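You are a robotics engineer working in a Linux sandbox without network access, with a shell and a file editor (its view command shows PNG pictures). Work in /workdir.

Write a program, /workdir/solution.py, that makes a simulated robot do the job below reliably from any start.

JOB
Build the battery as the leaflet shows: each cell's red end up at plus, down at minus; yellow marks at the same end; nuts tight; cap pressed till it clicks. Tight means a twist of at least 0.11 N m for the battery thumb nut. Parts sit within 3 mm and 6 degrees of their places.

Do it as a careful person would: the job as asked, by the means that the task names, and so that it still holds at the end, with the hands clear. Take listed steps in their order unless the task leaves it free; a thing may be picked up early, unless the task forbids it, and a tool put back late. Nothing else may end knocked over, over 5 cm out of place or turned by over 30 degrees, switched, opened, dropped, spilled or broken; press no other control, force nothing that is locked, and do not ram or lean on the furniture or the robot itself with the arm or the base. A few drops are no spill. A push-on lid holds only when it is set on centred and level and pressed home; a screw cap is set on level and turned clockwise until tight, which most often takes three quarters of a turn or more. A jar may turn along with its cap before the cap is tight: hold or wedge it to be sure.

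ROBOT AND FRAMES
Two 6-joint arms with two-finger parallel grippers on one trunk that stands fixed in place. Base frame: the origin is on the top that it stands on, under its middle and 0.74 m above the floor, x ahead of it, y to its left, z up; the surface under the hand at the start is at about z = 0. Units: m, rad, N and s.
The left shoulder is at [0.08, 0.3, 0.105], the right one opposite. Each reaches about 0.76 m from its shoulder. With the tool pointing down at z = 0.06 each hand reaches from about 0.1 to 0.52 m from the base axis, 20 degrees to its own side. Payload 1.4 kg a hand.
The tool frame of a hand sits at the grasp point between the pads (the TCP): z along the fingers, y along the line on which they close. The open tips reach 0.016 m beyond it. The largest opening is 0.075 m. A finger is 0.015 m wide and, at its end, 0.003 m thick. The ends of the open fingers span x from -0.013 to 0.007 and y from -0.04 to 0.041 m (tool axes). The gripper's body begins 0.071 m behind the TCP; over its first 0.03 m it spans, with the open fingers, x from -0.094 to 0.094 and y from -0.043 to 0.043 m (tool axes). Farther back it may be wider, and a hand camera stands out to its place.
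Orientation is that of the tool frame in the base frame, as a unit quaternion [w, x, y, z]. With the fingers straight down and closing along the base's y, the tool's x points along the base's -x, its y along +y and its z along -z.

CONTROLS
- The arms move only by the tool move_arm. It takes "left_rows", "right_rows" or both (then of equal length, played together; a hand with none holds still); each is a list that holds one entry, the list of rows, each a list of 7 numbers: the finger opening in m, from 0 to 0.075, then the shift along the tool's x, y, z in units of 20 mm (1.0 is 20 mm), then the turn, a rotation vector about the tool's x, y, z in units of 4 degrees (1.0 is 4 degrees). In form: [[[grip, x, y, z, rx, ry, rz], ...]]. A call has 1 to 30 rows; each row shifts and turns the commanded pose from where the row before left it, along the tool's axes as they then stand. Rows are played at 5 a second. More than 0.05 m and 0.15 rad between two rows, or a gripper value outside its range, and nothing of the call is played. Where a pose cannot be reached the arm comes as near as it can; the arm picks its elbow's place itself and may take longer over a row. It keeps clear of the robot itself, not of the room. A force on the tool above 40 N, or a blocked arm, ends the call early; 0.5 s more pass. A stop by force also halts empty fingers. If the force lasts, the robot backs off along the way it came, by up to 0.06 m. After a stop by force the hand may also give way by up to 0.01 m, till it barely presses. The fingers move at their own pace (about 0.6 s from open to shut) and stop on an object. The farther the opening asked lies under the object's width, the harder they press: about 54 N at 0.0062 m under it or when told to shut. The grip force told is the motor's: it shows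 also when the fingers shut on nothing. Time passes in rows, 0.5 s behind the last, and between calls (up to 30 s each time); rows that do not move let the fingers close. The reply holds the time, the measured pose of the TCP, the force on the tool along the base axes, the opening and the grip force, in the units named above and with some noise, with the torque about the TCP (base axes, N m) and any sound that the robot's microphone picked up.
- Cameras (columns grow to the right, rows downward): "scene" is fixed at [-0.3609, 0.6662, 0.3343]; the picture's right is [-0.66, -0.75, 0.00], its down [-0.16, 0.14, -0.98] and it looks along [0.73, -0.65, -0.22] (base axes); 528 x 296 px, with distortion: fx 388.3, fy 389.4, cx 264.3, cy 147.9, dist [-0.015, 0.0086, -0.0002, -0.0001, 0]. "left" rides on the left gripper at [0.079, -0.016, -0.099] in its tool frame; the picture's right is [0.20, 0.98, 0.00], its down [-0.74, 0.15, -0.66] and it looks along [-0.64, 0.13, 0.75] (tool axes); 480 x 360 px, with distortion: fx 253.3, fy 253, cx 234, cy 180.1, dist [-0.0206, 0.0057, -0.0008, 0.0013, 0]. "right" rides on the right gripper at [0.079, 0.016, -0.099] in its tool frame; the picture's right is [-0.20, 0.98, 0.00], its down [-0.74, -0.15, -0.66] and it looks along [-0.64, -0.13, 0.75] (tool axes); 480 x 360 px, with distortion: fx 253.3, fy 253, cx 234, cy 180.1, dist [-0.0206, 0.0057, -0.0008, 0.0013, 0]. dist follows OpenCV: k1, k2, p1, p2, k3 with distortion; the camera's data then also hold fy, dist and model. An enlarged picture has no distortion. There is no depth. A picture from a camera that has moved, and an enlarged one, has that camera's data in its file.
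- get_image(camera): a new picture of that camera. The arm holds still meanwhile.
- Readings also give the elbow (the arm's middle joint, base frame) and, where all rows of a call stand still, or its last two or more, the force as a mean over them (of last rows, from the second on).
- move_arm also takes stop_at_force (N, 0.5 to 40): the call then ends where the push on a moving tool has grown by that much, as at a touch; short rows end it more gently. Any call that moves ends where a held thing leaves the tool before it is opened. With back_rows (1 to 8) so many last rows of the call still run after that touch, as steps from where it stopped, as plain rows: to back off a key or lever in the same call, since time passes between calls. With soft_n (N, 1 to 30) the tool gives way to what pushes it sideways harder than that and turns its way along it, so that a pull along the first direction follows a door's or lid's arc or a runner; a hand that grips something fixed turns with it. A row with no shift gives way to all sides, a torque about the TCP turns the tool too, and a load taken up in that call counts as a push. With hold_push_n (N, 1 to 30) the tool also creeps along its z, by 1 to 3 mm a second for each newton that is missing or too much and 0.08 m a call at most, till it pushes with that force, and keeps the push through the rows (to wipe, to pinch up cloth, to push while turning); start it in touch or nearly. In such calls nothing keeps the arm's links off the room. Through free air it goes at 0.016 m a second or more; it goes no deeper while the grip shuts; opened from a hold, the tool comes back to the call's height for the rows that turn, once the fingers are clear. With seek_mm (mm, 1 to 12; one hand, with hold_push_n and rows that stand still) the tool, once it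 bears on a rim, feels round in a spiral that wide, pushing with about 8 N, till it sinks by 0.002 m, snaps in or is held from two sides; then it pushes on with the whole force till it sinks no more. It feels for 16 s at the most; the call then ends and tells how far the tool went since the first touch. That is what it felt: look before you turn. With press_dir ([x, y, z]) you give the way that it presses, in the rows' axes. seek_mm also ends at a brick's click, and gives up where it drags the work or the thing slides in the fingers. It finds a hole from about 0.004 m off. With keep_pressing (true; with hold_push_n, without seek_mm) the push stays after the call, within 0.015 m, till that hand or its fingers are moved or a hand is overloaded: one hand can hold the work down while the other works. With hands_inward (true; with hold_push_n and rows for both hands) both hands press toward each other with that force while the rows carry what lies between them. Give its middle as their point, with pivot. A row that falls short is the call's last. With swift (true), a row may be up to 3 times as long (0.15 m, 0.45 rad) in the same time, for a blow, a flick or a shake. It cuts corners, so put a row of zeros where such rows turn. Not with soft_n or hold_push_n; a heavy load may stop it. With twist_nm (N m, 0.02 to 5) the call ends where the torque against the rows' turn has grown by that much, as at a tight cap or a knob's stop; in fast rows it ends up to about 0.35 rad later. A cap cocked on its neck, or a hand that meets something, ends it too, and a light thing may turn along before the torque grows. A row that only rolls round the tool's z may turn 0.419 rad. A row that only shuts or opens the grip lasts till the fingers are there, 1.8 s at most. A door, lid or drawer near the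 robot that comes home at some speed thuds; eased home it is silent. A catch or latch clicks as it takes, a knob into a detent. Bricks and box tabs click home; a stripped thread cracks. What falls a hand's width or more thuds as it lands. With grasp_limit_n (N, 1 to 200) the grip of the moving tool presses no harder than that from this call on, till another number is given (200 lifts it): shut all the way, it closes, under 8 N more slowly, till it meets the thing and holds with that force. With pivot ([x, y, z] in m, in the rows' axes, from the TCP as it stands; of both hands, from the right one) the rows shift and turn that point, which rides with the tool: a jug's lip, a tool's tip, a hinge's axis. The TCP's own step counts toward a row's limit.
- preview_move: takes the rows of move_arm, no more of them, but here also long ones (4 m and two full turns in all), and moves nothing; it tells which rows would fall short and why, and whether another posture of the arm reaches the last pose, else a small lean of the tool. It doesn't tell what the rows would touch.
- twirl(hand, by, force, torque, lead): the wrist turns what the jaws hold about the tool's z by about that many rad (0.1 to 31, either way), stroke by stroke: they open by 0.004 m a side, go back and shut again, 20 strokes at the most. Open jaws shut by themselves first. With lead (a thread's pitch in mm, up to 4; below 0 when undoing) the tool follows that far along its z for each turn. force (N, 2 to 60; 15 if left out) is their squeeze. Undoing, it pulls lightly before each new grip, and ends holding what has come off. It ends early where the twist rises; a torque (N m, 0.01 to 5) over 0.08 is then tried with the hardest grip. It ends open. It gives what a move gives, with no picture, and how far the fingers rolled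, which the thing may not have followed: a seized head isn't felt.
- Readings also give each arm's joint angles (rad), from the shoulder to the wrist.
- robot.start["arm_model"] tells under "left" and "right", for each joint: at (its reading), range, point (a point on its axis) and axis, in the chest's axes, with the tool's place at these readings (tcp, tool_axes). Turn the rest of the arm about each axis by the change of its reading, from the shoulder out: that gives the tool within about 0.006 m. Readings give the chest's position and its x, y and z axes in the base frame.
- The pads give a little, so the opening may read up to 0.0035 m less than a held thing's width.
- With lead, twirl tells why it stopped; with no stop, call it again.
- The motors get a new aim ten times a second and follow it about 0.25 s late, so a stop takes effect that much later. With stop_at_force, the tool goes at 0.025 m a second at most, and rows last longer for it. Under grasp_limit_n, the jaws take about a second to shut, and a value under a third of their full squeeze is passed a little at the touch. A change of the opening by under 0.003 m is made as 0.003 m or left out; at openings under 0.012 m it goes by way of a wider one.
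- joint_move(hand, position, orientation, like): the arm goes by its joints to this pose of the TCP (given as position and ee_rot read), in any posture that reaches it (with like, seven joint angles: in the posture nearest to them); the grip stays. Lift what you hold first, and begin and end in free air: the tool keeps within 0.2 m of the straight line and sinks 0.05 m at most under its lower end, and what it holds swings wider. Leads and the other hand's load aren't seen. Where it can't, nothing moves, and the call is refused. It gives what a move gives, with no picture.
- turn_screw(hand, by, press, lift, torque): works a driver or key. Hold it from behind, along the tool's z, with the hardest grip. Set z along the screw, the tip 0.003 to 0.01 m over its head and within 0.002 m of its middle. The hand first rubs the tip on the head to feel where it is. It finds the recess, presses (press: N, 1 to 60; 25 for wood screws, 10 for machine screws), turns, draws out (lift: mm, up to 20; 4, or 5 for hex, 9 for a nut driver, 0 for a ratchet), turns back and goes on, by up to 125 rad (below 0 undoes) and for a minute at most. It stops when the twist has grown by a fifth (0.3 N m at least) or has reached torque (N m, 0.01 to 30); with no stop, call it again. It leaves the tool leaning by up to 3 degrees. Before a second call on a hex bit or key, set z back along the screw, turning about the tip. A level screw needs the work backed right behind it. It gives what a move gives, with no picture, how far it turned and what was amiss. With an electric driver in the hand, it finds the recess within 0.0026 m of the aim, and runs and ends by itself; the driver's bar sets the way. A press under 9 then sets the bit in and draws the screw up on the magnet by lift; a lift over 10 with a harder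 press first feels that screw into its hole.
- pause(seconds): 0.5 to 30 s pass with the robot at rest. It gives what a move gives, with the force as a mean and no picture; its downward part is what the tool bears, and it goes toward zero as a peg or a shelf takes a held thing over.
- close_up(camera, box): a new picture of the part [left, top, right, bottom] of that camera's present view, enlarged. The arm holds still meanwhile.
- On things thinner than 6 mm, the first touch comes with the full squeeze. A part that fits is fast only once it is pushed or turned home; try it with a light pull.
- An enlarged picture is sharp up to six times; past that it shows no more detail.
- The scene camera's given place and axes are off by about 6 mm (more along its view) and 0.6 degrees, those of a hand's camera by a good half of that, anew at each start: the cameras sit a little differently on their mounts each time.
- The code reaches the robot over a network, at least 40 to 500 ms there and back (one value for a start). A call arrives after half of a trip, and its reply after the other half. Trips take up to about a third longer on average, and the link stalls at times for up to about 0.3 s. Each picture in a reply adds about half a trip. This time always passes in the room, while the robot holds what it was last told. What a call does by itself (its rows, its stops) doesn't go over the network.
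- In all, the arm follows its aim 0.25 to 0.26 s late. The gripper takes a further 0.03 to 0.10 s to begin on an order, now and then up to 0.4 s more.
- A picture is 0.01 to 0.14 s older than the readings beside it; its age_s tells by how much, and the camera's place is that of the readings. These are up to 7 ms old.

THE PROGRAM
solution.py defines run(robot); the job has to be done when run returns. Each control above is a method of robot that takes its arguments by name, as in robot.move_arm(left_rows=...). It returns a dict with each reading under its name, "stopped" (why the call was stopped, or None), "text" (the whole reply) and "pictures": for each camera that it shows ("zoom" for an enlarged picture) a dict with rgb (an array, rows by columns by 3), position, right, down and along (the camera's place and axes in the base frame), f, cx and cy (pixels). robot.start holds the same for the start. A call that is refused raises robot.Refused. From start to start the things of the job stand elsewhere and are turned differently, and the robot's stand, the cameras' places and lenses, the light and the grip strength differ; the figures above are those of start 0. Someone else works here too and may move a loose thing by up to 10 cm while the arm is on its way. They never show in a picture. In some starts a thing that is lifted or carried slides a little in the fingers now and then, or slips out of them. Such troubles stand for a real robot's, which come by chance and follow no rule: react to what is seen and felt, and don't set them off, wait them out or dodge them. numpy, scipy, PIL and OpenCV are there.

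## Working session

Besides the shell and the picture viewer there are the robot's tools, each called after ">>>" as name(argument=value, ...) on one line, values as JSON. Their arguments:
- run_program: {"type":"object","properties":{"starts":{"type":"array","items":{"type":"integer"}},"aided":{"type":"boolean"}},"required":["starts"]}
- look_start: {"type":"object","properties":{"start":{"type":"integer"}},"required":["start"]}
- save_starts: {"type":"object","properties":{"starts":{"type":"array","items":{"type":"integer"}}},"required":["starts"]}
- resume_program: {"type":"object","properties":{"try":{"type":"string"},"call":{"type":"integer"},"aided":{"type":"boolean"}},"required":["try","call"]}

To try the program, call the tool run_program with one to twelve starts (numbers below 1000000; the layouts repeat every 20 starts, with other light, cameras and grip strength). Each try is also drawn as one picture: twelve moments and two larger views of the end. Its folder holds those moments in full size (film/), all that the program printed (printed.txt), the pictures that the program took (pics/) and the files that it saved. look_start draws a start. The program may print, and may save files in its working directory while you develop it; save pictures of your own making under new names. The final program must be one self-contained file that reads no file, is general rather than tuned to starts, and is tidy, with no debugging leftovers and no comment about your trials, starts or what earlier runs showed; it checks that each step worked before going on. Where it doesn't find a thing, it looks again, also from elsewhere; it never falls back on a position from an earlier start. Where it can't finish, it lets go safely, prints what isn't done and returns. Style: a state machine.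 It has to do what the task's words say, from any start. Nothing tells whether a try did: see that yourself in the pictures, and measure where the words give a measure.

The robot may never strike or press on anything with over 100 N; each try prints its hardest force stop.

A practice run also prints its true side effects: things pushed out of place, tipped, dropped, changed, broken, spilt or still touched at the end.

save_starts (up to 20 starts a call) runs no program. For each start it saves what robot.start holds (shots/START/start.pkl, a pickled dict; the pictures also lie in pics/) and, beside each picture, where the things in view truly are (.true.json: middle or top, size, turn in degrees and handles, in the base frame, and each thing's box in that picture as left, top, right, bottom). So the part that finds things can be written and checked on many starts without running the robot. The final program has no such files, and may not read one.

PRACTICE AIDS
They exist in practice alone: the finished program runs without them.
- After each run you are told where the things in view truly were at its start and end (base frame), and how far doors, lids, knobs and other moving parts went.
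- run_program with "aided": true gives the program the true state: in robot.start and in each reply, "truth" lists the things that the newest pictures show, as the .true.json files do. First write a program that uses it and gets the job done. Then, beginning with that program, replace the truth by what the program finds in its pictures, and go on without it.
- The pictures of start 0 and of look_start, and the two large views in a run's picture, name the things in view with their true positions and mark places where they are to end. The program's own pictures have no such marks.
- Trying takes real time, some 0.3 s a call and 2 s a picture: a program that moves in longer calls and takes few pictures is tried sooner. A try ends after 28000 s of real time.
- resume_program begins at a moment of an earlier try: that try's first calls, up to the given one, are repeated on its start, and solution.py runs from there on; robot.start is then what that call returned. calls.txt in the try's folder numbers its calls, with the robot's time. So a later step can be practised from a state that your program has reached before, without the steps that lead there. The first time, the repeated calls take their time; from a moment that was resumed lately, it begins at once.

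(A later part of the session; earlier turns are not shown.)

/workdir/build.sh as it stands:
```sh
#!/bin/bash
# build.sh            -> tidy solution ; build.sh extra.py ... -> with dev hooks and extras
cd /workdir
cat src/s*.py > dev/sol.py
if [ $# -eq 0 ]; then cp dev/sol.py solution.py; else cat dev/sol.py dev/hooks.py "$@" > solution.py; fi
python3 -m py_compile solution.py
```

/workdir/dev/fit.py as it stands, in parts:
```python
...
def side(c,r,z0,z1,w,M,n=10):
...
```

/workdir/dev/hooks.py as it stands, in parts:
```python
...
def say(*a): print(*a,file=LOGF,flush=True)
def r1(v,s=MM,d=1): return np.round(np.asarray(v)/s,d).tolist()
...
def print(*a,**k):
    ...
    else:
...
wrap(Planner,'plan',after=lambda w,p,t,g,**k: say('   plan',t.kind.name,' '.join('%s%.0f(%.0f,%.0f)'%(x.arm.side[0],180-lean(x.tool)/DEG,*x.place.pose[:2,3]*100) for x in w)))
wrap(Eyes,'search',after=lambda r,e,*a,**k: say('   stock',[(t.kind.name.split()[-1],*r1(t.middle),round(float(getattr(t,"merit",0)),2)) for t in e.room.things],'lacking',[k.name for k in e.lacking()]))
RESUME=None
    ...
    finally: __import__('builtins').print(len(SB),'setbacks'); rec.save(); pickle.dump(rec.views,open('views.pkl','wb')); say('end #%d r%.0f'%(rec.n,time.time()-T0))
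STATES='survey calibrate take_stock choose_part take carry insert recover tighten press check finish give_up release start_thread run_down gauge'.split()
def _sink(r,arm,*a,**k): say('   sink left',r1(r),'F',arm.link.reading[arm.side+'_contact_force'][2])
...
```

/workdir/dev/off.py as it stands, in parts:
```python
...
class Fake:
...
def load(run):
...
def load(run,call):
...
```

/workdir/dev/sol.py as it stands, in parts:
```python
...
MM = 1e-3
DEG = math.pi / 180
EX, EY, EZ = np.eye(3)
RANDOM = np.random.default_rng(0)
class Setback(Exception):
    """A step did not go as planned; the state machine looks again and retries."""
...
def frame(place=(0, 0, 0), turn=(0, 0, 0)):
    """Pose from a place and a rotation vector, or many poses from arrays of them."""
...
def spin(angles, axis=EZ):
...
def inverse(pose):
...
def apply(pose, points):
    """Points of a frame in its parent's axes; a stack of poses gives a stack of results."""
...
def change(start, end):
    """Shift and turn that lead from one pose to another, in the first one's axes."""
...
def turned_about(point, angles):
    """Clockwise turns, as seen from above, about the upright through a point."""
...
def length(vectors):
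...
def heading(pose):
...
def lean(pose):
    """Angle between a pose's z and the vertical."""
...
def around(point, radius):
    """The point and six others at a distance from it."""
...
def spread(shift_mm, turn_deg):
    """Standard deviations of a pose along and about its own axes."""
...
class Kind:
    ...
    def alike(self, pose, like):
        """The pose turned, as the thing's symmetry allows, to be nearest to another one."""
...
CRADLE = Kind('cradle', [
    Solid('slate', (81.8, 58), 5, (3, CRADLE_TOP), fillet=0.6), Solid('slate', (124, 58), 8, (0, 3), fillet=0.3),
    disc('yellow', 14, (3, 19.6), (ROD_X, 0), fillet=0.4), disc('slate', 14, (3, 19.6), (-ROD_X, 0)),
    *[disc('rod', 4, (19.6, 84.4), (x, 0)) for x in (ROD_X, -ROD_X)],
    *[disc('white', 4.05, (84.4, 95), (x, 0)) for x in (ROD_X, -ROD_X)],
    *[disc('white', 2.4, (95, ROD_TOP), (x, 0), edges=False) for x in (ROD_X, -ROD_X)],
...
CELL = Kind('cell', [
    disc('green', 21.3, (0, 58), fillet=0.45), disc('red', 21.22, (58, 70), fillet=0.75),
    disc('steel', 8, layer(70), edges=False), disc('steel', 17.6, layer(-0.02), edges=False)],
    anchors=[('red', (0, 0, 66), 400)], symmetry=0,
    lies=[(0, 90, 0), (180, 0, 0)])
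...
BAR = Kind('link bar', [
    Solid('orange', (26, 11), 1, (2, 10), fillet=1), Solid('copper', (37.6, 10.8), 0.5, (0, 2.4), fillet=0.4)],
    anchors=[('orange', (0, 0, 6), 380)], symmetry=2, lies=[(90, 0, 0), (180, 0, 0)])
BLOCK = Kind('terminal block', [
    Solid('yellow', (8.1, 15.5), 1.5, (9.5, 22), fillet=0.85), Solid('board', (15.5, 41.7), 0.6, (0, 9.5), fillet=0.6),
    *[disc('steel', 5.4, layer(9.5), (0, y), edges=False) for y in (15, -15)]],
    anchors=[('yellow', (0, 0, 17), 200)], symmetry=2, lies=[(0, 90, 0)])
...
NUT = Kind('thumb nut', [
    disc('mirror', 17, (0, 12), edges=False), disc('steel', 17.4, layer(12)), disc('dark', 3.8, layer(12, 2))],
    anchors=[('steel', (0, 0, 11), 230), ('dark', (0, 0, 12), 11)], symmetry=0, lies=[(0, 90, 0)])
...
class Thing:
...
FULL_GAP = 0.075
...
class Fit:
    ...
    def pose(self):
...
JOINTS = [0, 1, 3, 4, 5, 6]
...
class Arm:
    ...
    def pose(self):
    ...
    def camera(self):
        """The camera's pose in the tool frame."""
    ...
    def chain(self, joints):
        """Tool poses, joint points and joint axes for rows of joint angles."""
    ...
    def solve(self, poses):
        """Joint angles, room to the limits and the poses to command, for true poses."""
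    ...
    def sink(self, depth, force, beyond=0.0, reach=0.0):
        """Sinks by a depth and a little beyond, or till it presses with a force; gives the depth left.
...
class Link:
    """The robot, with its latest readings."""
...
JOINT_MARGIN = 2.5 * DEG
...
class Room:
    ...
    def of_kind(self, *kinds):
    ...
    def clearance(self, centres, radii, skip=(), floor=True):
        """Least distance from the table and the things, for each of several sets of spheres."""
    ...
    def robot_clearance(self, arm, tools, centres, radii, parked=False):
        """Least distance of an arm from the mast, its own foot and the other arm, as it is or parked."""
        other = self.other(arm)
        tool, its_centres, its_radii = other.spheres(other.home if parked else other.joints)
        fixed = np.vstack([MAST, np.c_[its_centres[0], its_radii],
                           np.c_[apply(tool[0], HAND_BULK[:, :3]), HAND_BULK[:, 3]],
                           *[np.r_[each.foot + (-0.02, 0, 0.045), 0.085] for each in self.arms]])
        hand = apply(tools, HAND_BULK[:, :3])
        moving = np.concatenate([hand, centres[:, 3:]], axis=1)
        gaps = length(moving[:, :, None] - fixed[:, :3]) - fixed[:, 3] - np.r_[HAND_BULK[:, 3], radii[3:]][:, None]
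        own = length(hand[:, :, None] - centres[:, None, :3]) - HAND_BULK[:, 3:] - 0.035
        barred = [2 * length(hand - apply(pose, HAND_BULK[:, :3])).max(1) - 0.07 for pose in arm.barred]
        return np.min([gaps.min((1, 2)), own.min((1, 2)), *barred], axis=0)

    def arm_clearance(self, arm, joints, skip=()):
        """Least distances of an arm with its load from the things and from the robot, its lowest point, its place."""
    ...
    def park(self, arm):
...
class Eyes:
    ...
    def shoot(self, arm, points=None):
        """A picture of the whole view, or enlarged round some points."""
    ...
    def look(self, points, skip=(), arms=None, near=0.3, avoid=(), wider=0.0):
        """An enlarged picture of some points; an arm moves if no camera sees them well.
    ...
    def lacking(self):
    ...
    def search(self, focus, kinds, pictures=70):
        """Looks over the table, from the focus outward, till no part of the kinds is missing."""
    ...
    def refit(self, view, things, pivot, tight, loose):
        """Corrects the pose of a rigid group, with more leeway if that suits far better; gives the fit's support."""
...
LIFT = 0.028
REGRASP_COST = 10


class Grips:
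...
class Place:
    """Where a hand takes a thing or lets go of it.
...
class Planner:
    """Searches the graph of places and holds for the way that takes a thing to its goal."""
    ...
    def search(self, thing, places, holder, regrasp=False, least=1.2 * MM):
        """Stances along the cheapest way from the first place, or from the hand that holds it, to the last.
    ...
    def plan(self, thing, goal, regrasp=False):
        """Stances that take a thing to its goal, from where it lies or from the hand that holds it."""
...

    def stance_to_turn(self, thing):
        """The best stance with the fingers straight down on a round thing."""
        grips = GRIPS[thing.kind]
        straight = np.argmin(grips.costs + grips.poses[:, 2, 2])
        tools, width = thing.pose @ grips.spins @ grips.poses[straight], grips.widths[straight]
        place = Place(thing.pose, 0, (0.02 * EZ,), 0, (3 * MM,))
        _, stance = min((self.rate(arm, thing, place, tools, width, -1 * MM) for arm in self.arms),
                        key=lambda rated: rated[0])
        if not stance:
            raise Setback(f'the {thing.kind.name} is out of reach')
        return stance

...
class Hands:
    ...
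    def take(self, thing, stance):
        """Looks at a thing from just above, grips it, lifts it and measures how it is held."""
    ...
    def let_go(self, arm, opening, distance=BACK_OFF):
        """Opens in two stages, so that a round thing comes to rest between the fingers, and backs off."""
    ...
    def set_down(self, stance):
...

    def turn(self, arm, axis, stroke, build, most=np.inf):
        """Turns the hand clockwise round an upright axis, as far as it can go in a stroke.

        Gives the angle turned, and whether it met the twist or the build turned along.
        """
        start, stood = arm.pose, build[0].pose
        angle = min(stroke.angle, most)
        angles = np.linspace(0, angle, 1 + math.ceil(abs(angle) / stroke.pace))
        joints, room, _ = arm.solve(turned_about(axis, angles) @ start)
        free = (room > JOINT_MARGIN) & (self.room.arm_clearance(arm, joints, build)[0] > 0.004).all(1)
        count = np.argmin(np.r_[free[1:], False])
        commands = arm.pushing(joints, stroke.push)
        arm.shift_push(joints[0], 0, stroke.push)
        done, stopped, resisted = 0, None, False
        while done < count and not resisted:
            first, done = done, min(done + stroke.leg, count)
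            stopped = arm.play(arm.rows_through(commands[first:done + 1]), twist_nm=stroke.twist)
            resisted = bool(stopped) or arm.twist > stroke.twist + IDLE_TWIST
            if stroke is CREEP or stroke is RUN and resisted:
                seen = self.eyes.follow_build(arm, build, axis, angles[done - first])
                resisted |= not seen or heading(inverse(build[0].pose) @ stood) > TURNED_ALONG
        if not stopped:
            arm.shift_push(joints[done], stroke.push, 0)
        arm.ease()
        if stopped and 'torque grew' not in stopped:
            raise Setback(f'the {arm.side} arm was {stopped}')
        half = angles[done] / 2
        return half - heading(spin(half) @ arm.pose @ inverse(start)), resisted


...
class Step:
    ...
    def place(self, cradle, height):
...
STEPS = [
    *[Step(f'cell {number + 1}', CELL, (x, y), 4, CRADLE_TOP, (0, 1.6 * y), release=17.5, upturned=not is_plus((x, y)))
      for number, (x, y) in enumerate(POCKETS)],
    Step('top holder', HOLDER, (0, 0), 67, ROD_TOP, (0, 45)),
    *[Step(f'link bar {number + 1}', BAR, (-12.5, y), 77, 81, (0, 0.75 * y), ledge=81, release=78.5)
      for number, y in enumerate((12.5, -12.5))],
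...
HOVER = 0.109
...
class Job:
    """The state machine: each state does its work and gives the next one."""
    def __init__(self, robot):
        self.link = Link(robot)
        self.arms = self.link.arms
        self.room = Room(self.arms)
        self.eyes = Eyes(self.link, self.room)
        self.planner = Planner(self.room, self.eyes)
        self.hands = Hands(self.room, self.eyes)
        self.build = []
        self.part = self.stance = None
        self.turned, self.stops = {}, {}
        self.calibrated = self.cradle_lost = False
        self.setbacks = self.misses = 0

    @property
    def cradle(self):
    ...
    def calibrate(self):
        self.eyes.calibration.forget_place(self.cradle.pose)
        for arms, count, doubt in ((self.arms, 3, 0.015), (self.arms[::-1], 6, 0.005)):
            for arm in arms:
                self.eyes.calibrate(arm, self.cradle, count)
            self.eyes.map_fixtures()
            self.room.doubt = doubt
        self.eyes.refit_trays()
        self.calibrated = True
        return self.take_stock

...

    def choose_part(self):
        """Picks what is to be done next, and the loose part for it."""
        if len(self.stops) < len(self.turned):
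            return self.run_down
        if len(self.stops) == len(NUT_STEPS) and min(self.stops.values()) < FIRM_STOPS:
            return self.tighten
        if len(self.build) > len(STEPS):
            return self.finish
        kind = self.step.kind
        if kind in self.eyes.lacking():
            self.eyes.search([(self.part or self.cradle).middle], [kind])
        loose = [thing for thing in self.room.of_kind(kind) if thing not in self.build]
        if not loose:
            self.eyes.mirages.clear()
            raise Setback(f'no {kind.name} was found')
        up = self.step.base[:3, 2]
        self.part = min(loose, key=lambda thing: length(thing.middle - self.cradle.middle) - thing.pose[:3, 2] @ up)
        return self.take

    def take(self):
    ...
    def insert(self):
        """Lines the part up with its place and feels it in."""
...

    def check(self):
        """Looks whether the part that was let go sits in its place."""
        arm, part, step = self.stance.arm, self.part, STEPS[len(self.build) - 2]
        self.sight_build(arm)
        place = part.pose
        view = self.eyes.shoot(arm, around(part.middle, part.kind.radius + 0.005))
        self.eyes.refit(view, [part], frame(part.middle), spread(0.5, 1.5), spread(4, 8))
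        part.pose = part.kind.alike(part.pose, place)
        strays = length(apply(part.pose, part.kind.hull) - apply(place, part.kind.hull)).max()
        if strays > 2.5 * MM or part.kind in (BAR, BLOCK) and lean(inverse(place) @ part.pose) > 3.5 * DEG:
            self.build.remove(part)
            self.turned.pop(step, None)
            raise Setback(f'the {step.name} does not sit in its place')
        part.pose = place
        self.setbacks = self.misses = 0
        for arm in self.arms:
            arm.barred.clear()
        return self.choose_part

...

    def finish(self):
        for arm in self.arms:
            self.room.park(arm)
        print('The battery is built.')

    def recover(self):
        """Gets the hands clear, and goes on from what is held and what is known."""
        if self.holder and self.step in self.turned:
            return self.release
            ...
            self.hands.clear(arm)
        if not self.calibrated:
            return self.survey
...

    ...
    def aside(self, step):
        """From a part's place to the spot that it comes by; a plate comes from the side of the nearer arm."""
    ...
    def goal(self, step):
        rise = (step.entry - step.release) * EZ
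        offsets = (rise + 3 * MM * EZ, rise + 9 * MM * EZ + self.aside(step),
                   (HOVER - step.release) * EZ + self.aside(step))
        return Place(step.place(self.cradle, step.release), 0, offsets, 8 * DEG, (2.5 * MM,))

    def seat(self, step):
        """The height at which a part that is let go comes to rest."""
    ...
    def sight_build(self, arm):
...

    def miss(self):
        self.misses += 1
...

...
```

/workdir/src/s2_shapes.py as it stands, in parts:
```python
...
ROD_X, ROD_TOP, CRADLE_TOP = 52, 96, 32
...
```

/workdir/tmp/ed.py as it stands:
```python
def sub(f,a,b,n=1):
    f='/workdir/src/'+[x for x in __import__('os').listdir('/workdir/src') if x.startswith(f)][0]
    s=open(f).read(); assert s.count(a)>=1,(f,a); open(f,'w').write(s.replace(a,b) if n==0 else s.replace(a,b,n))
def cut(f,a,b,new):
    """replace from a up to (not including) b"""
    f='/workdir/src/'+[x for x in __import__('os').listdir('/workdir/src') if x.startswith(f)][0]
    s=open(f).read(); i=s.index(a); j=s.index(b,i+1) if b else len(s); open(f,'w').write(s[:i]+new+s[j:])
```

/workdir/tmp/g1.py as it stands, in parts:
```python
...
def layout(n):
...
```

```bash
cd /workdir; for s in 1 6 16; do echo "== $s"; cut -c1-420 runs/046_start$s/dev.txt | grep -v "^recover\|^choose\|^take " | head -12; done
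```

```text
== 1
survey #0 t0 r0 
calibrate #16 t29 r21 
take_stock #76 t153 r101 
   stock [('cradle', 307.4, 85.2, 48.0, 0.7), ('tray', 292.7, -134.5, 5.2, 0.0), ('tray', 277.1, 351.4, 10.1, 0.0), ('holder', 258.3, -86.5, 11.3, 0.94), ('cover', 348.7, -83.7, 9.0, 0.75), ('block', 310.0, -215.3, 14.9, 0.8), ('cell', 254.7, 409.7, 39.8, 0.87), ('cell', 317.0, 295.2, 39.6, 0.82), ('cell', 316.0, 352.6, 39.8, 0.79), ('cell', 315.5, 410.8, 39.8, 0.8), ('cell', 188.1, 356.8, 35.7, 0.76), ('cell', 230.0
  !! Setback: no way was found to bring the cell to its place.
   stock [('cradle', 307.4, 85.2, 48.0, 0.7), ('tray', 292.7, -134.5, 5.2, 0.0), ('tray', 277.1, 351.4, 10.1, 0.0), ('holder', 258.3, -86.5, 11.3, 0.94), ('cover', 348.7, -83.7, 9.0, 0.75), ('block', 310.0, -215.3, 14.9, 0.8), ('cell', 254.7, 409.7, 39.8, 0.87), ('cell', 317.0, 295.2, 39.6, 0.82), ('cell', 316.0, 352.6, 39.8, 0.79), ('cell', 315.5, 410.8, 39.8, 0.8), ('cell', 188.1, 356.8, 35.7, 0.76), ('nut', 370.1,
  !! Setback: no way was found to bring the cell to its place.
   stock [('cradle', 307.4, 85.2, 48.0, 0.7), ('tray', 292.7, -134.5, 5.2, 0.0), ('tray', 277.1, 351.4, 10.1, 0.0), ('holder', 258.3, -86.5, 11.3, 0.94), ('cover', 348.7, -83.7, 9.0, 0.75), ('block', 310.0, -215.3, 14.9, 0.8), ('cell', 254.7, 409.7, 39.8, 0.87), ('cell', 317.0, 295.2, 39.6, 0.82), ('cell', 316.0, 352.6, 39.8, 0.79), ('cell', 315.5, 410.8, 39.8, 0.8), ('cell', 188.1, 356.8, 35.7, 0.76), ('nut', 370.1,
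  !! Setback: no way was found to bring the cell to its place.
   stock [('cradle', 307.4, 85.2, 48.0, 0.7), ('tray', 292.7, -134.5, 5.2, 0.0), ('tray', 277.1, 351.4, 10.1, 0.0), ('holder', 258.3, -86.5, 11.3, 0.94), ('cover', 348.7, -83.7, 9.0, 0.75), ('block', 310.0, -215.3, 14.9, 0.8), ('cell', 254.7, 409.7, 39.8, 0.87), ('cell', 316.0, 352.6, 39.8, 0.79), ('cell', 315.5, 410.8, 39.8, 0.8), ('cell', 188.1, 356.8, 35.7, 0.76), ('nut', 370.1, -180.5, 10.3, 0.94), ('bar', 245.2,
  !! Setback: no way was found to bring the cell to its place.
   stock [('cradle', 307.4, 85.2, 48.0, 0.7), ('tray', 292.7, -134.5, 5.2, 0.0), ('tray', 277.1, 351.4, 10.1, 0.0), ('holder', 258.3, -86.5, 11.3, 0.94), ('cover', 348.7, -83.7, 9.0, 0.75), ('block', 310.0, -215.3, 14.9, 0.8), ('cell', 254.7, 409.7, 39.8, 0.87), ('cell', 316.0, 352.6, 39.8, 0.79), ('cell', 315.5, 410.8, 39.8, 0.8), ('cell', 188.1, 356.8, 35.7, 0.76), ('nut', 370.1, -180.5, 10.3, 0.94), ('bar', 245.2,
== 6
survey #0 t0 r0 
calibrate #16 t31 r20 
take_stock #74 t145 r97 
   stock [('cradle', 253.9, 163.5, 48.0, 0.73), ('tray', 298.6, -80.3, 5.3, 0.0), ('tray', 283.9, 395.8, 10.0, 0.0), ('holder', 265.5, -28.8, 11.5, 0.61), ('cover', 355.5, -28.2, 9.4, 0.78), ('bar', 273.9, -164.1, 7.9, 0.76), ('cap', 335.1, -154.2, 9.8, 1.0), ('nut', 396.9, -174.8, 10.3, 0.96), ('nut', 394.2, -115.5, 10.2, 0.92), ('cell', 261.1, 396.2, 39.4, 0.85), ('cell', 235.7, 464.3, 39.6, 0.89), ('cell', 321.1, 
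  !! Setback: no way was found to bring the cell to its place.
   stock [('cradle', 253.9, 163.5, 48.0, 0.73), ('tray', 298.6, -80.3, 5.3, 0.0), ('tray', 283.9, 395.8, 10.0, 0.0), ('holder', 265.5, -28.8, 11.5, 0.61), ('cover', 355.5, -28.2, 9.4, 0.78), ('bar', 273.9, -164.1, 7.9, 0.76), ('cap', 335.1, -154.2, 9.8, 1.0), ('nut', 396.9, -174.8, 10.3, 0.96), ('nut', 394.2, -115.5, 10.2, 0.92), ('cell', 261.1, 396.2, 39.4, 0.85), ('cell', 235.7, 464.3, 39.6, 0.89), ('cell', 321.1, 
  !! Setback: no way was found to bring the cell to its place.
  !! Setback: the right arm was kept from its goal.
   stock [('cradle', 253.9, 163.5, 48.0, 0.73), ('tray', 298.6, -80.3, 5.3, 0.0), ('tray', 283.9, 395.8, 10.0, 0.0), ('holder', 265.5, -28.8, 11.5, 0.61), ('cover', 355.5, -28.2, 9.4, 0.78), ('bar', 273.9, -164.1, 7.9, 0.76), ('cap', 335.1, -154.2, 9.8, 1.0), ('nut', 396.9, -174.8, 10.3, 0.96), ('nut', 394.2, -115.5, 10.2, 0.92), ('cell', 261.1, 396.2, 39.4, 0.85), ('cell', 235.7, 464.3, 39.6, 0.89), ('cell', 321.1, 
  !! Setback: no way was found to bring the cell to its place.
   stock [('cradle', 253.9, 163.5, 48.0, 0.73), ('tray', 298.6, -80.3, 5.3, 0.0), ('tray', 283.9, 395.8, 10.0, 0.0), ('holder', 265.5, -28.8, 11.5, 0.61), ('cover', 355.5, -28.2, 9.4, 0.78), ('bar', 273.9, -164.1, 7.9, 0.76), ('cap', 335.1, -154.2, 9.8, 1.0), ('nut', 396.9, -174.8, 10.3, 0.96), ('nut', 394.2, -115.5, 10.2, 0.92), ('cell', 261.1, 396.2, 39.4, 0.85), ('cell', 235.7, 464.3, 39.6, 0.89), ('cell', 321.1, 
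  !! Setback: no way was found to bring the cell to its place.
== 16
survey #0 t0 r0 
calibrate #15 t16 r19 
take_stock #71 t113 r91 
   stock [('cradle', 327.8, -179.9, 48.0, 0.8), ('tray', 520.8, -365.4, 5.1, 0.0), ('tray', 166.2, -42.3, 10.0, 0.0), ('cell', 153.9, 28.0, 39.3, 0.86), ('cell', 112.1, -15.1, 39.0, 0.87), ('cell', 153.6, -55.3, 39.1, 0.83), ('cell', 199.7, 15.7, 39.2, 0.83), ('cell', 194.8, -95.1, 39.2, 0.79), ('holder', 462.4, -352.1, 13.0, 0.86), ('block', 612.7, -370.0, 17.0, 0.8), ('bar', 447.7, -417.9, 9.9, 0.91), ('cell', 234.
  !! Setback: no way was found to bring the cell to its place.
   stock [('cradle', 327.8, -179.9, 48.0, 0.8), ('tray', 520.8, -365.4, 5.1, 0.0), ('tray', 166.2, -42.3, 10.0, 0.0), ('cell', 153.9, 28.0, 39.3, 0.86), ('cell', 112.1, -15.1, 39.0, 0.87), ('cell', 153.6, -55.3, 39.1, 0.83), ('cell', 199.7, 15.7, 39.2, 0.83), ('holder', 462.4, -352.1, 13.0, 0.86), ('block', 612.7, -370.0, 17.0, 0.8), ('bar', 447.7, -417.9, 9.9, 0.91), ('cell', 234.1, -52.6, 39.0, 0.87), ('cover', 524
  !! Setback: no way was found to bring the cell to its place.
   stock [('cradle', 327.8, -179.9, 48.0, 0.8), ('tray', 520.8, -365.4, 5.1, 0.0), ('tray', 166.2, -42.3, 10.0, 0.0), ('cell', 153.9, 28.0, 39.3, 0.86), ('cell', 112.1, -15.1, 39.0, 0.87), ('cell', 153.6, -55.3, 39.1, 0.83), ('cell', 199.7, 15.7, 39.2, 0.83), ('holder', 462.4, -352.1, 13.0, 0.86), ('block', 612.7, -370.0, 17.0, 0.8), ('bar', 447.7, -417.9, 9.9, 0.91), ('cover', 524.7, -286.9, 10.3, 0.86), ('cap', 439
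  !! Setback: no way was found to bring the cell to its place.
  !! Setback: the left arm was kept from its goal.
  !! Setback: there is no free way for the right arm.
  !! Setback: the left arm was kept from its goal.
```

```bash
cd /workdir && python3 - <<'E'
import sys; sys.path.insert(0,'tmp')
from ed import *
sub('s8',"""        rise = (step.entry - step.release) * EZ
        offsets = (rise + 3 * MM * EZ, rise + 9 * MM * EZ + self.aside(step),
                   (HOVER - step.release) * EZ + self.aside(step))
""","""        rise, aside = (step.entry - step.release) * EZ, self.aside(step)
        offsets = [rise + 3 * MM * EZ, rise + 9 * MM * EZ + aside]
        if step.kind is not CELL:
            offsets.append((HOVER - step.release) * EZ + aside)
""")
E
./build.sh; cat > tmp/g2.py <<'E'
"""g2.py LAYOUTS : plans every step offline on the true layout"""
import sys; sys.path.insert(0,'/workdir/tmp')
from g1 import *
for n in map(int,sys.argv[1:]):
    link,room,eyes=layout(n); J=Job.__new__(Job); J.link,J.arms,J.room,J.eyes=link,link.arms,room,eyes; J.planner=Planner(room,eyes); J.build=room.of_kind(CRADLE)[:1]; J.turned={}; s=f'{n}: '; T=0
    for a in link.arms: link.reading=dict(link.reading); j=np.array(link.reading[a.side+'_joint angles']); j[JOINTS]=a.home; link.reading[a.side+'_joint angles']=j
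    for step in STEPS:
        loose=[t for t in room.of_kind(step.kind) if t not in J.build]; up=step.base[:3,2]
        if not loose: s+='- '; J.build.append(Thing(step.kind,step.place(J.cradle,step.seat))); room.things.append(J.build[-1]); continue
        t=min(loose,key=lambda thing: length(thing.middle-J.cradle.middle)-thing.pose[:3,2]@up); t0=time.time()
        try: w=J.planner.plan(t,J.goal(step)); s+='%s%d '%(w[-1].arm.side[0],len(w)//2)
        except Setback: s+='NONE(%s) '%step.name
        T+=time.time()-t0; t.pose=step.place(J.cradle,step.seat); J.build.append(t)
        if step.kind is NUT:
            try:
                st=J.planner.stance_to_turn(t); an=np.arange(-30,31)*.14; jj,rm,_=st.arm.solve(turned_about(t.middle,an)@st.tool); ok=(rm>JOINT_MARGIN)&(room.arm_clearance(st.arm,jj,J.build)[0]>.004).all(1)
                s+='[%s%.1f] '%(st.arm.side[0],.14*(np.argmin(np.r_[ok[30:],False])+np.argmin(np.r_[ok[30::-1],False])-2))
            except Setback: s+='NOTURN '
    print(s,'%.0fs'%T,flush=True)
E
(python3 tmp/g2.py 0 1 2 3 4 5 6 7 8 9 > tmp/o1.txt 2>&1 &  python3 tmp/g2.py 10 11 12 13 14 15 16 17 18 19 > tmp/o2.txt 2>&1; wait); cat tmp/o1.txt tmp/o2.txt | cut -c1-200
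```

```text
0: l1 l3 l3 l1 l3 l1 l1 l1 l1 l2 l2 l2 [l4.1] l2 [l4.2] l1  13s
1: l1 l3 l3 l1 l3 l1 l1 l2 l2 l2 l2 l2 [l4.1] l2 [l4.2] l2  13s
2: l1 l3 l3 l1 l3 l1 l2 l1 - l1 l2 l2 [l4.2] l2 [l4.2] l2  16s
3: l1 l3 l3 l1 l3 l1 l1 l2 l2 l2 l2 l1 [l4.2] l2 [l4.2] l2  13s
4: l1 l3 l3 l1 l3 l1 l1 l2 l2 l2 l2 l2 [l4.2] l2 [l4.1] l2  10s
5: l1 l3 l3 l1 l3 l1 l1 l2 l2 l2 l2 l2 [l4.2] l2 [l4.2] l2  14s
6: l1 l3 l3 l1 l3 l1 l1 l1 l2 l1 l1 l2 [l4.2] l2 [l4.3] l2  15s
7: l1 l3 l3 l1 l3 l1 l2 - - l2 l2 l2 [l4.2] - l2  21s
8: l1 l4 l3 l1 l3 l1 l2 l2 - l2 l2 l2 [l4.3] l2 [l4.2] l1  14s
9: l1 l2 l3 l1 l3 l1 l2 l2 - l2 l2 l2 [l4.2] - l2  16s
10: l1 l2 l3 l1 l3 l1 l2 l2 - NONE(terminal block) l2 l2 [l1.1] l2 [l4.1] l2  20s
11: l1 l3 l3 l1 l3 l1 l1 l2 - - l2 l2 [l4.2] l2 [l4.2] l2  14s
12: l1 l3 l3 l1 l3 l1 l2 l2 l2 l2 l2 l2 [l4.2] l2 [l4.1] l2  12s
13: l1 l3 l3 l1 l3 l1 l2 - - l2 l2 l2 [l4.2] l2 [l4.2] l2  16s
14: l1 l3 l3 l1 l3 - l2 l2 l2 l2 l2 l2 [l4.3] l2 [l4.2] l2  14s
15: l1 l3 l3 l1 l3 l1 l2 l2 l2 l2 l2 l2 [l4.2] - l2  19s
16: r1 r3 r3 r1 r3 r1 r2 r1 r1 r2 r2 r2 [r4.2] r2 [r4.2] r1  22s
17: l1 l3 l3 l1 l3 l1 l1 l1 l2 l1 l1 l2 [l4.2] l2 [l4.2] l2  15s
18: r1 r3 r3 r1 r3 r1 r1 r1 r1 r2 r2 r2 [r4.1] r2 [r4.2] r1  10s
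19: l1 l3 l3 l1 l3 l1 l2 l1 l1 l2 l1 l2 [l4.2] l1 [l4.1] l2  16s
```

```bash
cd /workdir && python3 - <<'E'
import sys; sys.path.insert(0,'/workdir/tmp')
from g1 import *
import re
for run in ('046_start6','046_start16'):
    log=pickle.load(open(f'runs/{run}/log.pkl','rb'))
    for i,(n,k,r) in enumerate(log):
        if n=='move_arm' and 'out of reach' in r.get('text',''):
            side=[a for a in k if a.endswith('rows')][0][:-5]; o='right' if side=='left' else 'left'
            l=[x for x in r['text'].split('\n') if 'out of reach' in x][0]
            print(run[-2:],i,side,len(k[side+'_rows'][0]),np.round(r[side+'_position'],2),np.round(np.array(r[side+'_joint angles'])[JOINTS],1),'other',np.round(r[o+'_position'],2),l[:150] if i<400 else l[:30])
link,room,eyes=layout(10)
print([(t.kind.name[-5:],np.round(t.middle*1000).astype(int).tolist(),round(heading(t.pose)/DEG)) for t in room.things if t.kind is not CELL])
E
```

```text
t6 228 right 18 [-0.01  0.13  0.16] [1.5 0.5 1.2 1.2 1.2 1.3] other [0.14 0.43 0.22] right hand out of reach, approached as far as the arm can: row 17 (row 17: the arm would meet the other arm; short by 0.03 m and 0.035 rad)
16 253 left 11 [0.17 0.22 0.4 ] [ 0.8 -0.8  1.4  1.3  1.8  0.2] other [ 0.21 -0.3   0.22] left hand out of reach, approached as far as the arm can: row 3 (row 3: the arm can't take that pose from this posture; short by 0.016 m and 0.07 rad)
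16 485 left 11 [0.12 0.25 0.23] [ 0.6 -1.1  2.   1.5  1.7  0.5] other [ 0.22 -0.3   0.22] left hand out of reach, approa
16 596 left 27 [-0.08  0.37  0.31] [-1.5 -1.   1.9  1.4  2.3 -1.1] other [ 0.22 -0.3   0.22] left hand out of reach, approa
16 597 left 28 [0.14 0.24 0.27] [ 0.6 -1.   1.8  1.5  1.7  0.4] other [ 0.22 -0.3   0.22] left hand out of reach, approa
16 673 left 19 [0.15 0.28 0.24] [ 0.  -1.   2.   1.4  1.3 -0.6] other [ 0.21 -0.3   0.22] left hand out of reach, approa
16 780 left 30 [0.15 0.29 0.27] [-0.3 -1.   1.8  1.5  1.4  0.2] other [ 0.21 -0.3   0.22] left hand out of reach, approa
16 904 left 30 [0.02 0.34 0.27] [-1.5 -1.3  1.9  1.5  2.   0.5] other [ 0.21 -0.3   0.22] left hand out of reach, approa
[('radle', [344, 64, 48], 10), ('k bar', [223, -347, 9], -171), ('older', [254, -186, 11], -81), ('block', [319, -275, 15], -81), ('cover', [343, -172, 9], -81), ('b nut', [367, -277, 10], 158), ('b nut', [305, -346, 10], 38), ('t cap', [411, -370, 7], -136), (' tray', [294, 245, 10], -90), (' tray', [293, -231, 5], -81)]
```

```bash
cd /workdir && python3 - <<'E'
import sys; sys.path.insert(0,'/workdir/tmp')
from g1 import *
log=pickle.load(open('runs/046_start16/log.pkl','rb')); link=Link(Fake(log[0][2])); arm=link.arms[0]; print(arm.limits.round(2).tolist())
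def wr(j):
    t=arm.chain(j)[0][0]; w=apply(t,arm.wrist)-arm.foot; return round(float(w[:2]@[math.cos(j[0]*arm.signs[0]),math.sin(j[0]*arm.signs[0])]),3)
for i,(n,k,r) in enumerate(log):
    if n=='move_arm' and 'out of reach' in r.get('text',''):
        l=[x for x in r['text'].split('\n') if 'out of reach' in x][0]; j=np.array(r['left_joint angles'])[JOINTS]; j0=np.array(log[i-1][2].get('left_joint angles',r['left_joint angles']))[JOINTS]
        print(i,'wrist r',wr(j0),wr(j),l[58:150])
E
```

```text
[[-2.58, 3.02], [-1.54, 2.06], [0.03, 3.05], [-1.54, 1.54], [0.03, 3.11], [-2.06, 2.06]]
253 wrist r -0.085 -0.01 row 3 (row 3: the arm can't take that pose from this posture; short by 0.016 m and 0.07 rad)
485 wrist r -0.041 -0.007 row 6 (row 6: the arm can't take that pose from this posture; short by 0.006 m and 0.035 rad
596 wrist r 0.004 0.004 row 3 (row 3: joint 4 at its end (1 is at the shoulder); short by 0.024 m and 0.122 rad)
597 wrist r 0.004 -0.001 row 24 (row 24: joint 4 at its end (1 is at the shoulder); short by 0.025 m and 0.14 rad)
673 wrist r 0.004 0.004 row 7 (row 7: joint 4 at its end (1 is at the shoulder); short by 0.014 m and 0.087 rad)
780 wrist r 0.14 0.001 row 9 (row 9: joint 4 at its end (1 is at the shoulder); short by 0.005 m and 0.017 rad)
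904 wrist r -0.088 -0.088 row 13 (row 13: the arm would meet the robot's body; short by 0.009 m and 0.07 rad)
```

```bash
cd /workdir && python3 - <<'E'
import sys; sys.path.insert(0,'tmp')
from ed import *
sub('s5',"""        return np.min([gaps.min((1, 2)), own.min((1, 2)), *barred], axis=0)""","""        off_axis = length((centres[:, -1] - arm.foot)[:, :2]) - 0.04
        return np.min([gaps.min((1, 2)), own.min((1, 2)), off_axis, *barred], axis=0)""")
sub('s5','''"""Least distance of an arm from the mast, its own foot and the other arm, as it is or parked."""''','''"""Least distance of an arm from the mast, its own foot and axis, and the other arm, as it is or parked."""''')
sub('s6',"    def stance_to_turn(self","""    def handier_place(self, cradle):
        \"\"\"A free place close by from which one arm reaches both rods with ease, if it does not already.\"\"\"
        moves = RANDOM.uniform(-1, 1, (400, 3)) * (np.arange(400) > 0)[:, None]
        poses = frame(moves * (0.035, 0.035, 0)) @ cradle.pose @ spin(moves[:, 2] * 15 * DEG)
        rods = apply(poses, np.outer((ROD_X, -ROD_X), EX) * MM)
        excess = np.min([length(rods - arm.foot).max(1) for arm in self.arms], axis=0) - EASY_REACH
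        gaps = self.room.clearance(apply(poses, CRADLE.hull), 0.0, [cradle], floor=False)
        costs = np.maximum(excess + 0.015, 0) + 3 * np.maximum(0.025 - gaps, 0) + 0.002 * length(moves)
        return Place(poses[costs.argmin()]) if excess[0] > 0 and costs.argmin() else None

    def stance_to_turn(self""")
sub('s6',"REGRASP_COST = 10\n","REGRASP_COST = 10\nEASY_REACH = 0.385\n")
E
./build.sh;  python3 - <<'E'
import sys; sys.path.insert(0,'/workdir/tmp')
from g1 import *
for n in range(20):
    link,room,eyes=layout(n); c=room.of_kind(CRADLE)[0]; P=Planner(room,eyes)
    f=lambda p: min(length(apply(p,np.outer((52,-52),EX)*MM)-a.foot).max() for a in link.arms)
    s='%d:%.3f'%(n,f(c.pose)); p=P.handier_place(c)
    if p:
        try: w=P.plan(c,p); w=[(x.arm.side,round(180-lean(x.tool)/DEG),x.opening) for x in w]
        except Setback: w=None
        s+=' -> %.3f %s %s'%(f(p.pose),np.round(change(c.pose,p.pose)[[0,1,5]],3),w)
    print(s,end=' | ')
E
grep -n "^CRADLE" -A12 src/s2_shapes.py | cut -c1-160; grep -n "self.hull" -B1 -A3 src/s2_shapes.py
```

```text
0:0.343 | 1:0.358 | 2:0.279 | 3:0.326 | 4:0.332 | 5:0.345 | 6:0.272 | 7:0.357 | 8:0.300 | 9:0.418 -> 0.372 [ 0.043  0.004 -0.23 ] [('left', 15, np.float64(0.07)), ('left', 15, np.float64(0.07))] | 10:0.405 -> 0.368 [-0.029  0.015  0.163] [('left', 0, np.float64(0.07)), ('left', 0, np.float64(0.07))] | 11:0.306 | 12:0.379 | 13:0.363 | 14:0.298 | 15:0.352 | 16:0.340 | 17:0.247 | 18:0.334 | 19:0.320 | 183:CRADLE = Kind('cradle', [
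184-    Solid('slate', (81.8, 58), 5, (3, CRADLE_TOP), fillet=0.6), Solid('slate', (124, 58), 8, (0, 3), fillet=0.3),
185-    disc('yellow', 14, (3, 19.6), (ROD_X, 0), fillet=0.4), disc('slate', 14, (3, 19.6), (-ROD_X, 0)),
186-    *[disc('rod', 4, (19.6, 84.4), (x, 0)) for x in (ROD_X, -ROD_X)],
187-    *[disc('white', 4.05, (84.4, 95), (x, 0)) for x in (ROD_X, -ROD_X)],
188-    *[disc('white', 2.4, (95, ROD_TOP), (x, 0), edges=False) for x in (ROD_X, -ROD_X)],
189-    *[disc('red' if is_plus(at) else 'white', 25.2, layer(CRADLE_TOP), at) for at in POCKETS],
190-    *[disc('dark', 21.6, layer(CRADLE_TOP, 2), at, edges=False) for at in POCKETS]],
191-    anchors=[('red', (0, 12.5, CRADLE_TOP), 120), ('yellow', (ROD_X, 0, 14), 250)])
192-CELL = Kind('cell', [
193-    disc('green', 21.3, (0, 58), fillet=0.45), disc('red', 21.22, (58, 70), fillet=0.75),
194-    disc('steel', 8, layer(70), edges=False), disc('steel', 17.6, layer(-0.02), edges=False)],
195-    anchors=[('red', (0, 0, 66), 400)], symmetry=0,
156-            self.patches.append((int(colour), own[:, :3], own[:, 3:6], weight))
157:        self.hull = np.vstack([points for solid in self.bulk for points in (
158-            solid.skin(max(pitch * 1.5, 7 * MM))[0], *(solid.rim[::3] + up * solid.half[2] * EZ for up in (1, -1)))])
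159-        self.rests = [self.resting(frame(turn=np.array(turn) * DEG)) for turn in ((0, 0, 0), *lies)]
160-
--
170-        middle = apply(turn, self.middle)
171:        return shifted(turn, (-middle[0], -middle[1], -apply(turn, self.hull)[:, 2].min()))
172-
173-
174-ROD_X, ROD_TOP, CRADLE_TOP = 52, 96, 32
```

```bash
cd /workdir && python3 - <<'E'
import sys; sys.path.insert(0,'tmp')
from ed import *
sub('s8',"self.calibrated = self.cradle_lost = False","self.surveyed = self.cradle_placed = self.cradle_lost = False")
sub('s8',"self.calibrated = True","self.surveyed = True")
sub('s8',"if not self.calibrated:","if not self.surveyed:")
sub('s8','''    def choose_part(self):
        """Picks what is to be done next, and the loose part for it."""
''','''    def place_cradle(self):
        """Draws the empty cradle a little nearer if a rod stands at the edge of reach."""
        place = self.planner.handier_place(self.cradle)
        way = place and self.planner.search(self.cradle, [Place(self.cradle.pose), place], None)
        if way:
            self.surveyed = False
            try:
                self.hands.take(self.cradle, way[0])
                self.hands.set_down(way[1])
            finally:
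                self.hands.lower(way[0].arm)
            self.sight_build(way[0].arm)
        self.surveyed = self.cradle_placed = True
        return self.choose_part

    def choose_part(self):
        """Picks what is to be done next, and the loose part for it."""
        if not self.cradle_placed:
            return self.place_cradle
''')
cut('s8',"    def check(self):","        self.setbacks = self.misses = 0\n        for arm",'''    def check(self):
        """Makes sure that the part that was let go sits in its place."""
        step = STEPS[len(self.build) - 2]
        if not self.is_in_place(step):
            self.build.remove(self.part)
            self.turned.pop(step, None)
            raise Setback(f'the {step.name} does not sit in its place')
''')
cut('s8',"    def finish(self):","    def recover(self):",'''    def finish(self):
        """Looks over the parts on top once more, and parks the arms."""
        astray = [step.name for step in STEPS[-4:] if not self.is_in_place(step)]
        for arm in self.arms:
            self.room.park(arm)
        print('Not in place: ' + ', '.join(astray) if astray else 'The battery is built.')

''')
sub('s8',"    def miss(self):",'''    def is_in_place(self, step):
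        """Whether a part on the build shows at its place, from where the hand is or else from elsewhere."""
        arm, part = self.stance.arm, self.build[STEPS.index(step) + 1]
        for attempt in range(3):
            if attempt:
                eye = apply(arm.pose, arm.camera[:3, 3])
                view = self.eyes.look(apply(self.cradle.pose, CRADLE.corners), self.build, near=0.24, avoid=[eye])
                arm = view.arm if view else arm
            part.pose = step.place(self.cradle, self.seat(step))
            self.sight_build(arm)
            place = part.pose
            view = self.eyes.shoot(arm, around(part.middle, part.kind.radius + 0.005))
            seen = self.eyes.refit(view, [part], frame(part.middle), spread(0.5, 1.5), spread(4, 8))
            part.pose = part.kind.alike(part.pose, place)
            strays = length(apply(part.pose, part.kind.hull) - apply(place, part.kind.hull)).max()
            tilted = part.kind in (BAR, BLOCK) and lean(inverse(place) @ part.pose) > 3.5 * DEG
            if seen and strays < 2.5 * MM and not tilted:
                part.pose = place
                return True
        return False

    def miss(self):''')
sub('s7',"    def turn(self, arm",'''    def lower(self, arm):
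        """Sets what a hand may still hold straight down on the table."""
        if arm.held:
            arm.sink(apply(arm.held.pose, arm.held.kind.hull)[:, 2].min(), 4.5, beyond=4 * MM)
            self.let_go(arm, FULL_GAP)

    def turn(self, arm''')
E
sed -i "s/STATES='survey calibrate/STATES='survey place_cradle calibrate/" dev/hooks.py
python3 - <<'E'
s=open('/workdir/dev/hooks.py').read()
s=s.replace("""say('   stock',[(t.kind.name.split()[-1],*r1(t.middle),round(float(getattr(t,"merit",0)),2)) for t in e.room.things],'lacking',[k.name for k in e.lacking()]))""","""say('   stock',' '.join('%s(%.0f,%.0f,%.0f)%.2f'%(t.kind.name.split()[-1],*t.middle/MM,getattr(t,"merit",0)) for t in e.room.things),'lacking',[k.name for k in e.lacking()]))""")
open('/workdir/dev/hooks.py','w').write(s)
E
./build.sh /dev/null
```

```text
(no output)
```

>>> run_program(starts=[1,10,16], aided=true)

```text
start 1: the program ran to its end; ended at 2507 s after 1581 calls; force stops 0; side effects: none; picture: runs/047_start1/film.png
truly, at the start (base frame, m): cell cradle middle [0.322, 0.08, 0.048], turned -144.0 degrees; round cell middle [0.272, 0.402, 0.039], turned -90.0 degrees; round cell middle [0.332, 0.403, 0.039], turned -90.0 degrees; round cell middle [0.206, 0.351, 0.035], turned 69.0 degrees; round cell middle [0.332, 0.345, 0.039], turned -90.0 degrees; round cell middle [0.245, 0.237, 0.035], turned 125.0 degrees; round cell middle [0.332, 0.287, 0.039], turned -90.0 degrees; link bar middle [0.254, -0.294, 0.005], turned 79.0 degrees; link bar middle [0.272, -0.231, 0.009], turned -20.0 degrees; top holder middle [0.27, -0.09, 0.011], turned -89.0 degrees; terminal block middle [0.319, -0.22, 0.015], turned -170.0 degrees; battery cover middle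 [0.36, -0.089, 0.009], turned -89.0 degrees; battery thumb nut middle [0.38, -0.186, 0.01], turned -89.0 degrees; battery thumb nut middle [0.426, -0.261, 0.006], turned -143.0 degrees; dust cap middle [0.399, -0.218, 0.011], turned -100.0 degrees; cell tray middle [0.294, 0.345, 0.01], turned -90.0 degrees
truly, at the end (base frame, m): cell cradle middle [0.309, 0.099, 0.048], turned -171.0 degrees; round cell middle [0.286, 0.083, 0.039], turned -66.0 degrees; round cell middle [0.335, 0.091, 0.039], turned -47.0 degrees; round cell middle [0.307, 0.112, 0.039], turned -23.0 degrees; battery cover middle [0.309, 0.099, 0.086], turned -171.0 degrees; battery thumb nut middle [0.257, 0.091, 0.096], turned 142.0 degrees; dust cap middle [0.287, 0.095, 0.098], turned 9.0 degrees; cell tray middle [0.293, 0.345, 0.01], turned -90.0 degrees; battery kit tray middle [0.303, -0.14, 0.005], turned -89.0 degrees; battery leaflet middle [0.536, 0.125, 0.133], turned -92.0 degrees
The battery is built.
0 setbacks

start 10: the program ran to its end; ended at 2325 s after 1742 calls; force stops 0; side effects: none; picture: runs/047_start10/film.png
truly, at the start (base frame, m): cell cradle middle [0.344, 0.064, 0.048], turned 10.0 degrees; round cell middle [0.272, 0.303, 0.039], turned -90.0 degrees; round cell middle [0.412, 0.328, 0.01], turned 82.0 degrees; round cell middle [0.266, 0.219, 0.039], turned -142.0 degrees; round cell middle [0.354, 0.202, 0.039], turned 130.0 degrees; round cell middle [0.243, 0.138, 0.035], turned -53.0 degrees; round cell middle [0.303, 0.173, 0.039], turned 30.0 degrees; link bar middle [0.223, -0.347, 0.009], turned -171.0 degrees; top holder middle [0.254, -0.186, 0.011], turned -81.0 degrees; terminal block middle [0.319,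 -0.275, 0.015], turned -81.0 degrees; battery cover middle [0.343, -0.172, 0.009], turned -81.0 degrees; battery thumb nut middle [0.367, -0.277, 0.01], turned 158.0 degrees; battery thumb nut middle [0.305, -0.346, 0.01], turned 38.0 degrees; dust cap middle [0.411, -0.37, 0.007], turned -136.0 degrees; cell tray middle [0.294, 0.245, 0.01], turned -90.0 degrees; battery kit tray middle [0.293, -0.231, 0.005], turned -81.0 degrees
truly, at the end (base frame, m): cell cradle middle [0.315, 0.07, 0.048], turned -14.0 degrees; round cell middle [0.312, 0.058, 0.039], turned -10.0 degrees; round cell middle [0.342, 0.077, 0.039], turned -56.0 degrees; round cell middle [0.288, 0.063, 0.039], turned 88.0 degrees; round cell middle [0.318, 0.082, 0.039], turned -57.0 degrees; round cell middle [0.294, 0.088, 0.039], turned 132.0 degrees; top holder middle [0.316, 0.071, 0.074], turned -13.0 degrees; battery cover middle [0.316, 0.071, 0.086], turned -13.0 degrees; battery thumb nut middle [0.366, 0.058, 0.096], turned -25.0 degrees; battery thumb nut middle [0.265, 0.082, 0.097], turned 15.0 degrees; dust cap middle [0.337, 0.066, 0.098], turned 166.0 degrees; cell tray middle [0.294, 0.245, 0.01], turned -90.0 degrees; battery kit tray middle [0.293, -0.231, 0.005], turned -81.0 degrees; battery leaflet middle [0.574, 0.076, 0.133], turned -92.0 degrees
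The battery is built.
5 setbacks

start 16: the program ran to its end; ended at 2254 s after 1625 calls; force stops 0; side effects: none; picture: runs/047_start16/film.png
truly, at the start (base frame, m): cell cradle middle [0.332, -0.186, 0.048], turned 170.0 degrees; round cell middle [0.12, -0.018, 0.039], turned -45.0 degrees; round cell middle [0.162, 0.024, 0.039], turned -45.0 degrees; round cell middle [0.161, -0.059, 0.039], turned -45.0 degrees; round cell middle [0.208, 0.011, 0.039], turned -120.0 degrees; round cell middle [0.201, -0.099, 0.039], turned -45.0 degrees; round cell middle [0.244, -0.057, 0.039], turned -45.0 degrees; link bar middle [0.396, -0.606, 0.005], turned 90.0 degrees; link bar middle [0.445, -0.424, 0.009], turned -13.0 degrees; top holder middle [0.461, -0.359, 0.011], turned -45.0 degrees; terminal block middle [0.609, -0.378, 0.015], turned 52.0 degrees; battery cover middle [0.525, -0.296, 0.009], turned -45.0 degrees; battery thumb nut middle [0.668, -0.349, 0.006], turned 92.0 degrees; battery thumb nut middle [0.637, -0.288, 0.006], turned 170.0 degrees; dust cap middle [0.44, -0.256, 0.007], turned -45.0 degrees; battery kit tray middle [0.519, -0.372, 0.005], turned -45.0 degrees
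truly, at the end (base frame, m): cell cradle middle [0.335, -0.18, 0.048], turned 162.0 degrees; round cell middle [0.315, -0.16, 0.039], turned -122.0 degrees; round cell middle [0.307, -0.184, 0.039], turned 46.0 degrees; round cell middle [0.355, -0.199, 0.039], turned 76.0 degrees; round cell middle [0.331, -0.192, 0.039], turned -65.0 degrees; top holder middle [0.335, -0.18, 0.074], turned 162.0 degrees; battery cover middle [0.335, -0.181, 0.086], turned 162.0 degrees; battery thumb nut middle [0.285, -0.164, 0.096], turned -174.0 degrees; battery thumb nut middle [0.384, -0.196, 0.096], turned -173.0 degrees; dust cap middle [0.313, -0.174, 0.098], turned -19.0 degrees; cell tray middle [0.176, -0.043, 0.01], turned -45.0 degrees; battery kit tray middle [0.519, -0.372, 0.005], turned -45.0 degrees; battery leaflet middle [0.532, -0.033, 0.133], turned -39.0 degrees
The battery is built.
1 setbacks
```

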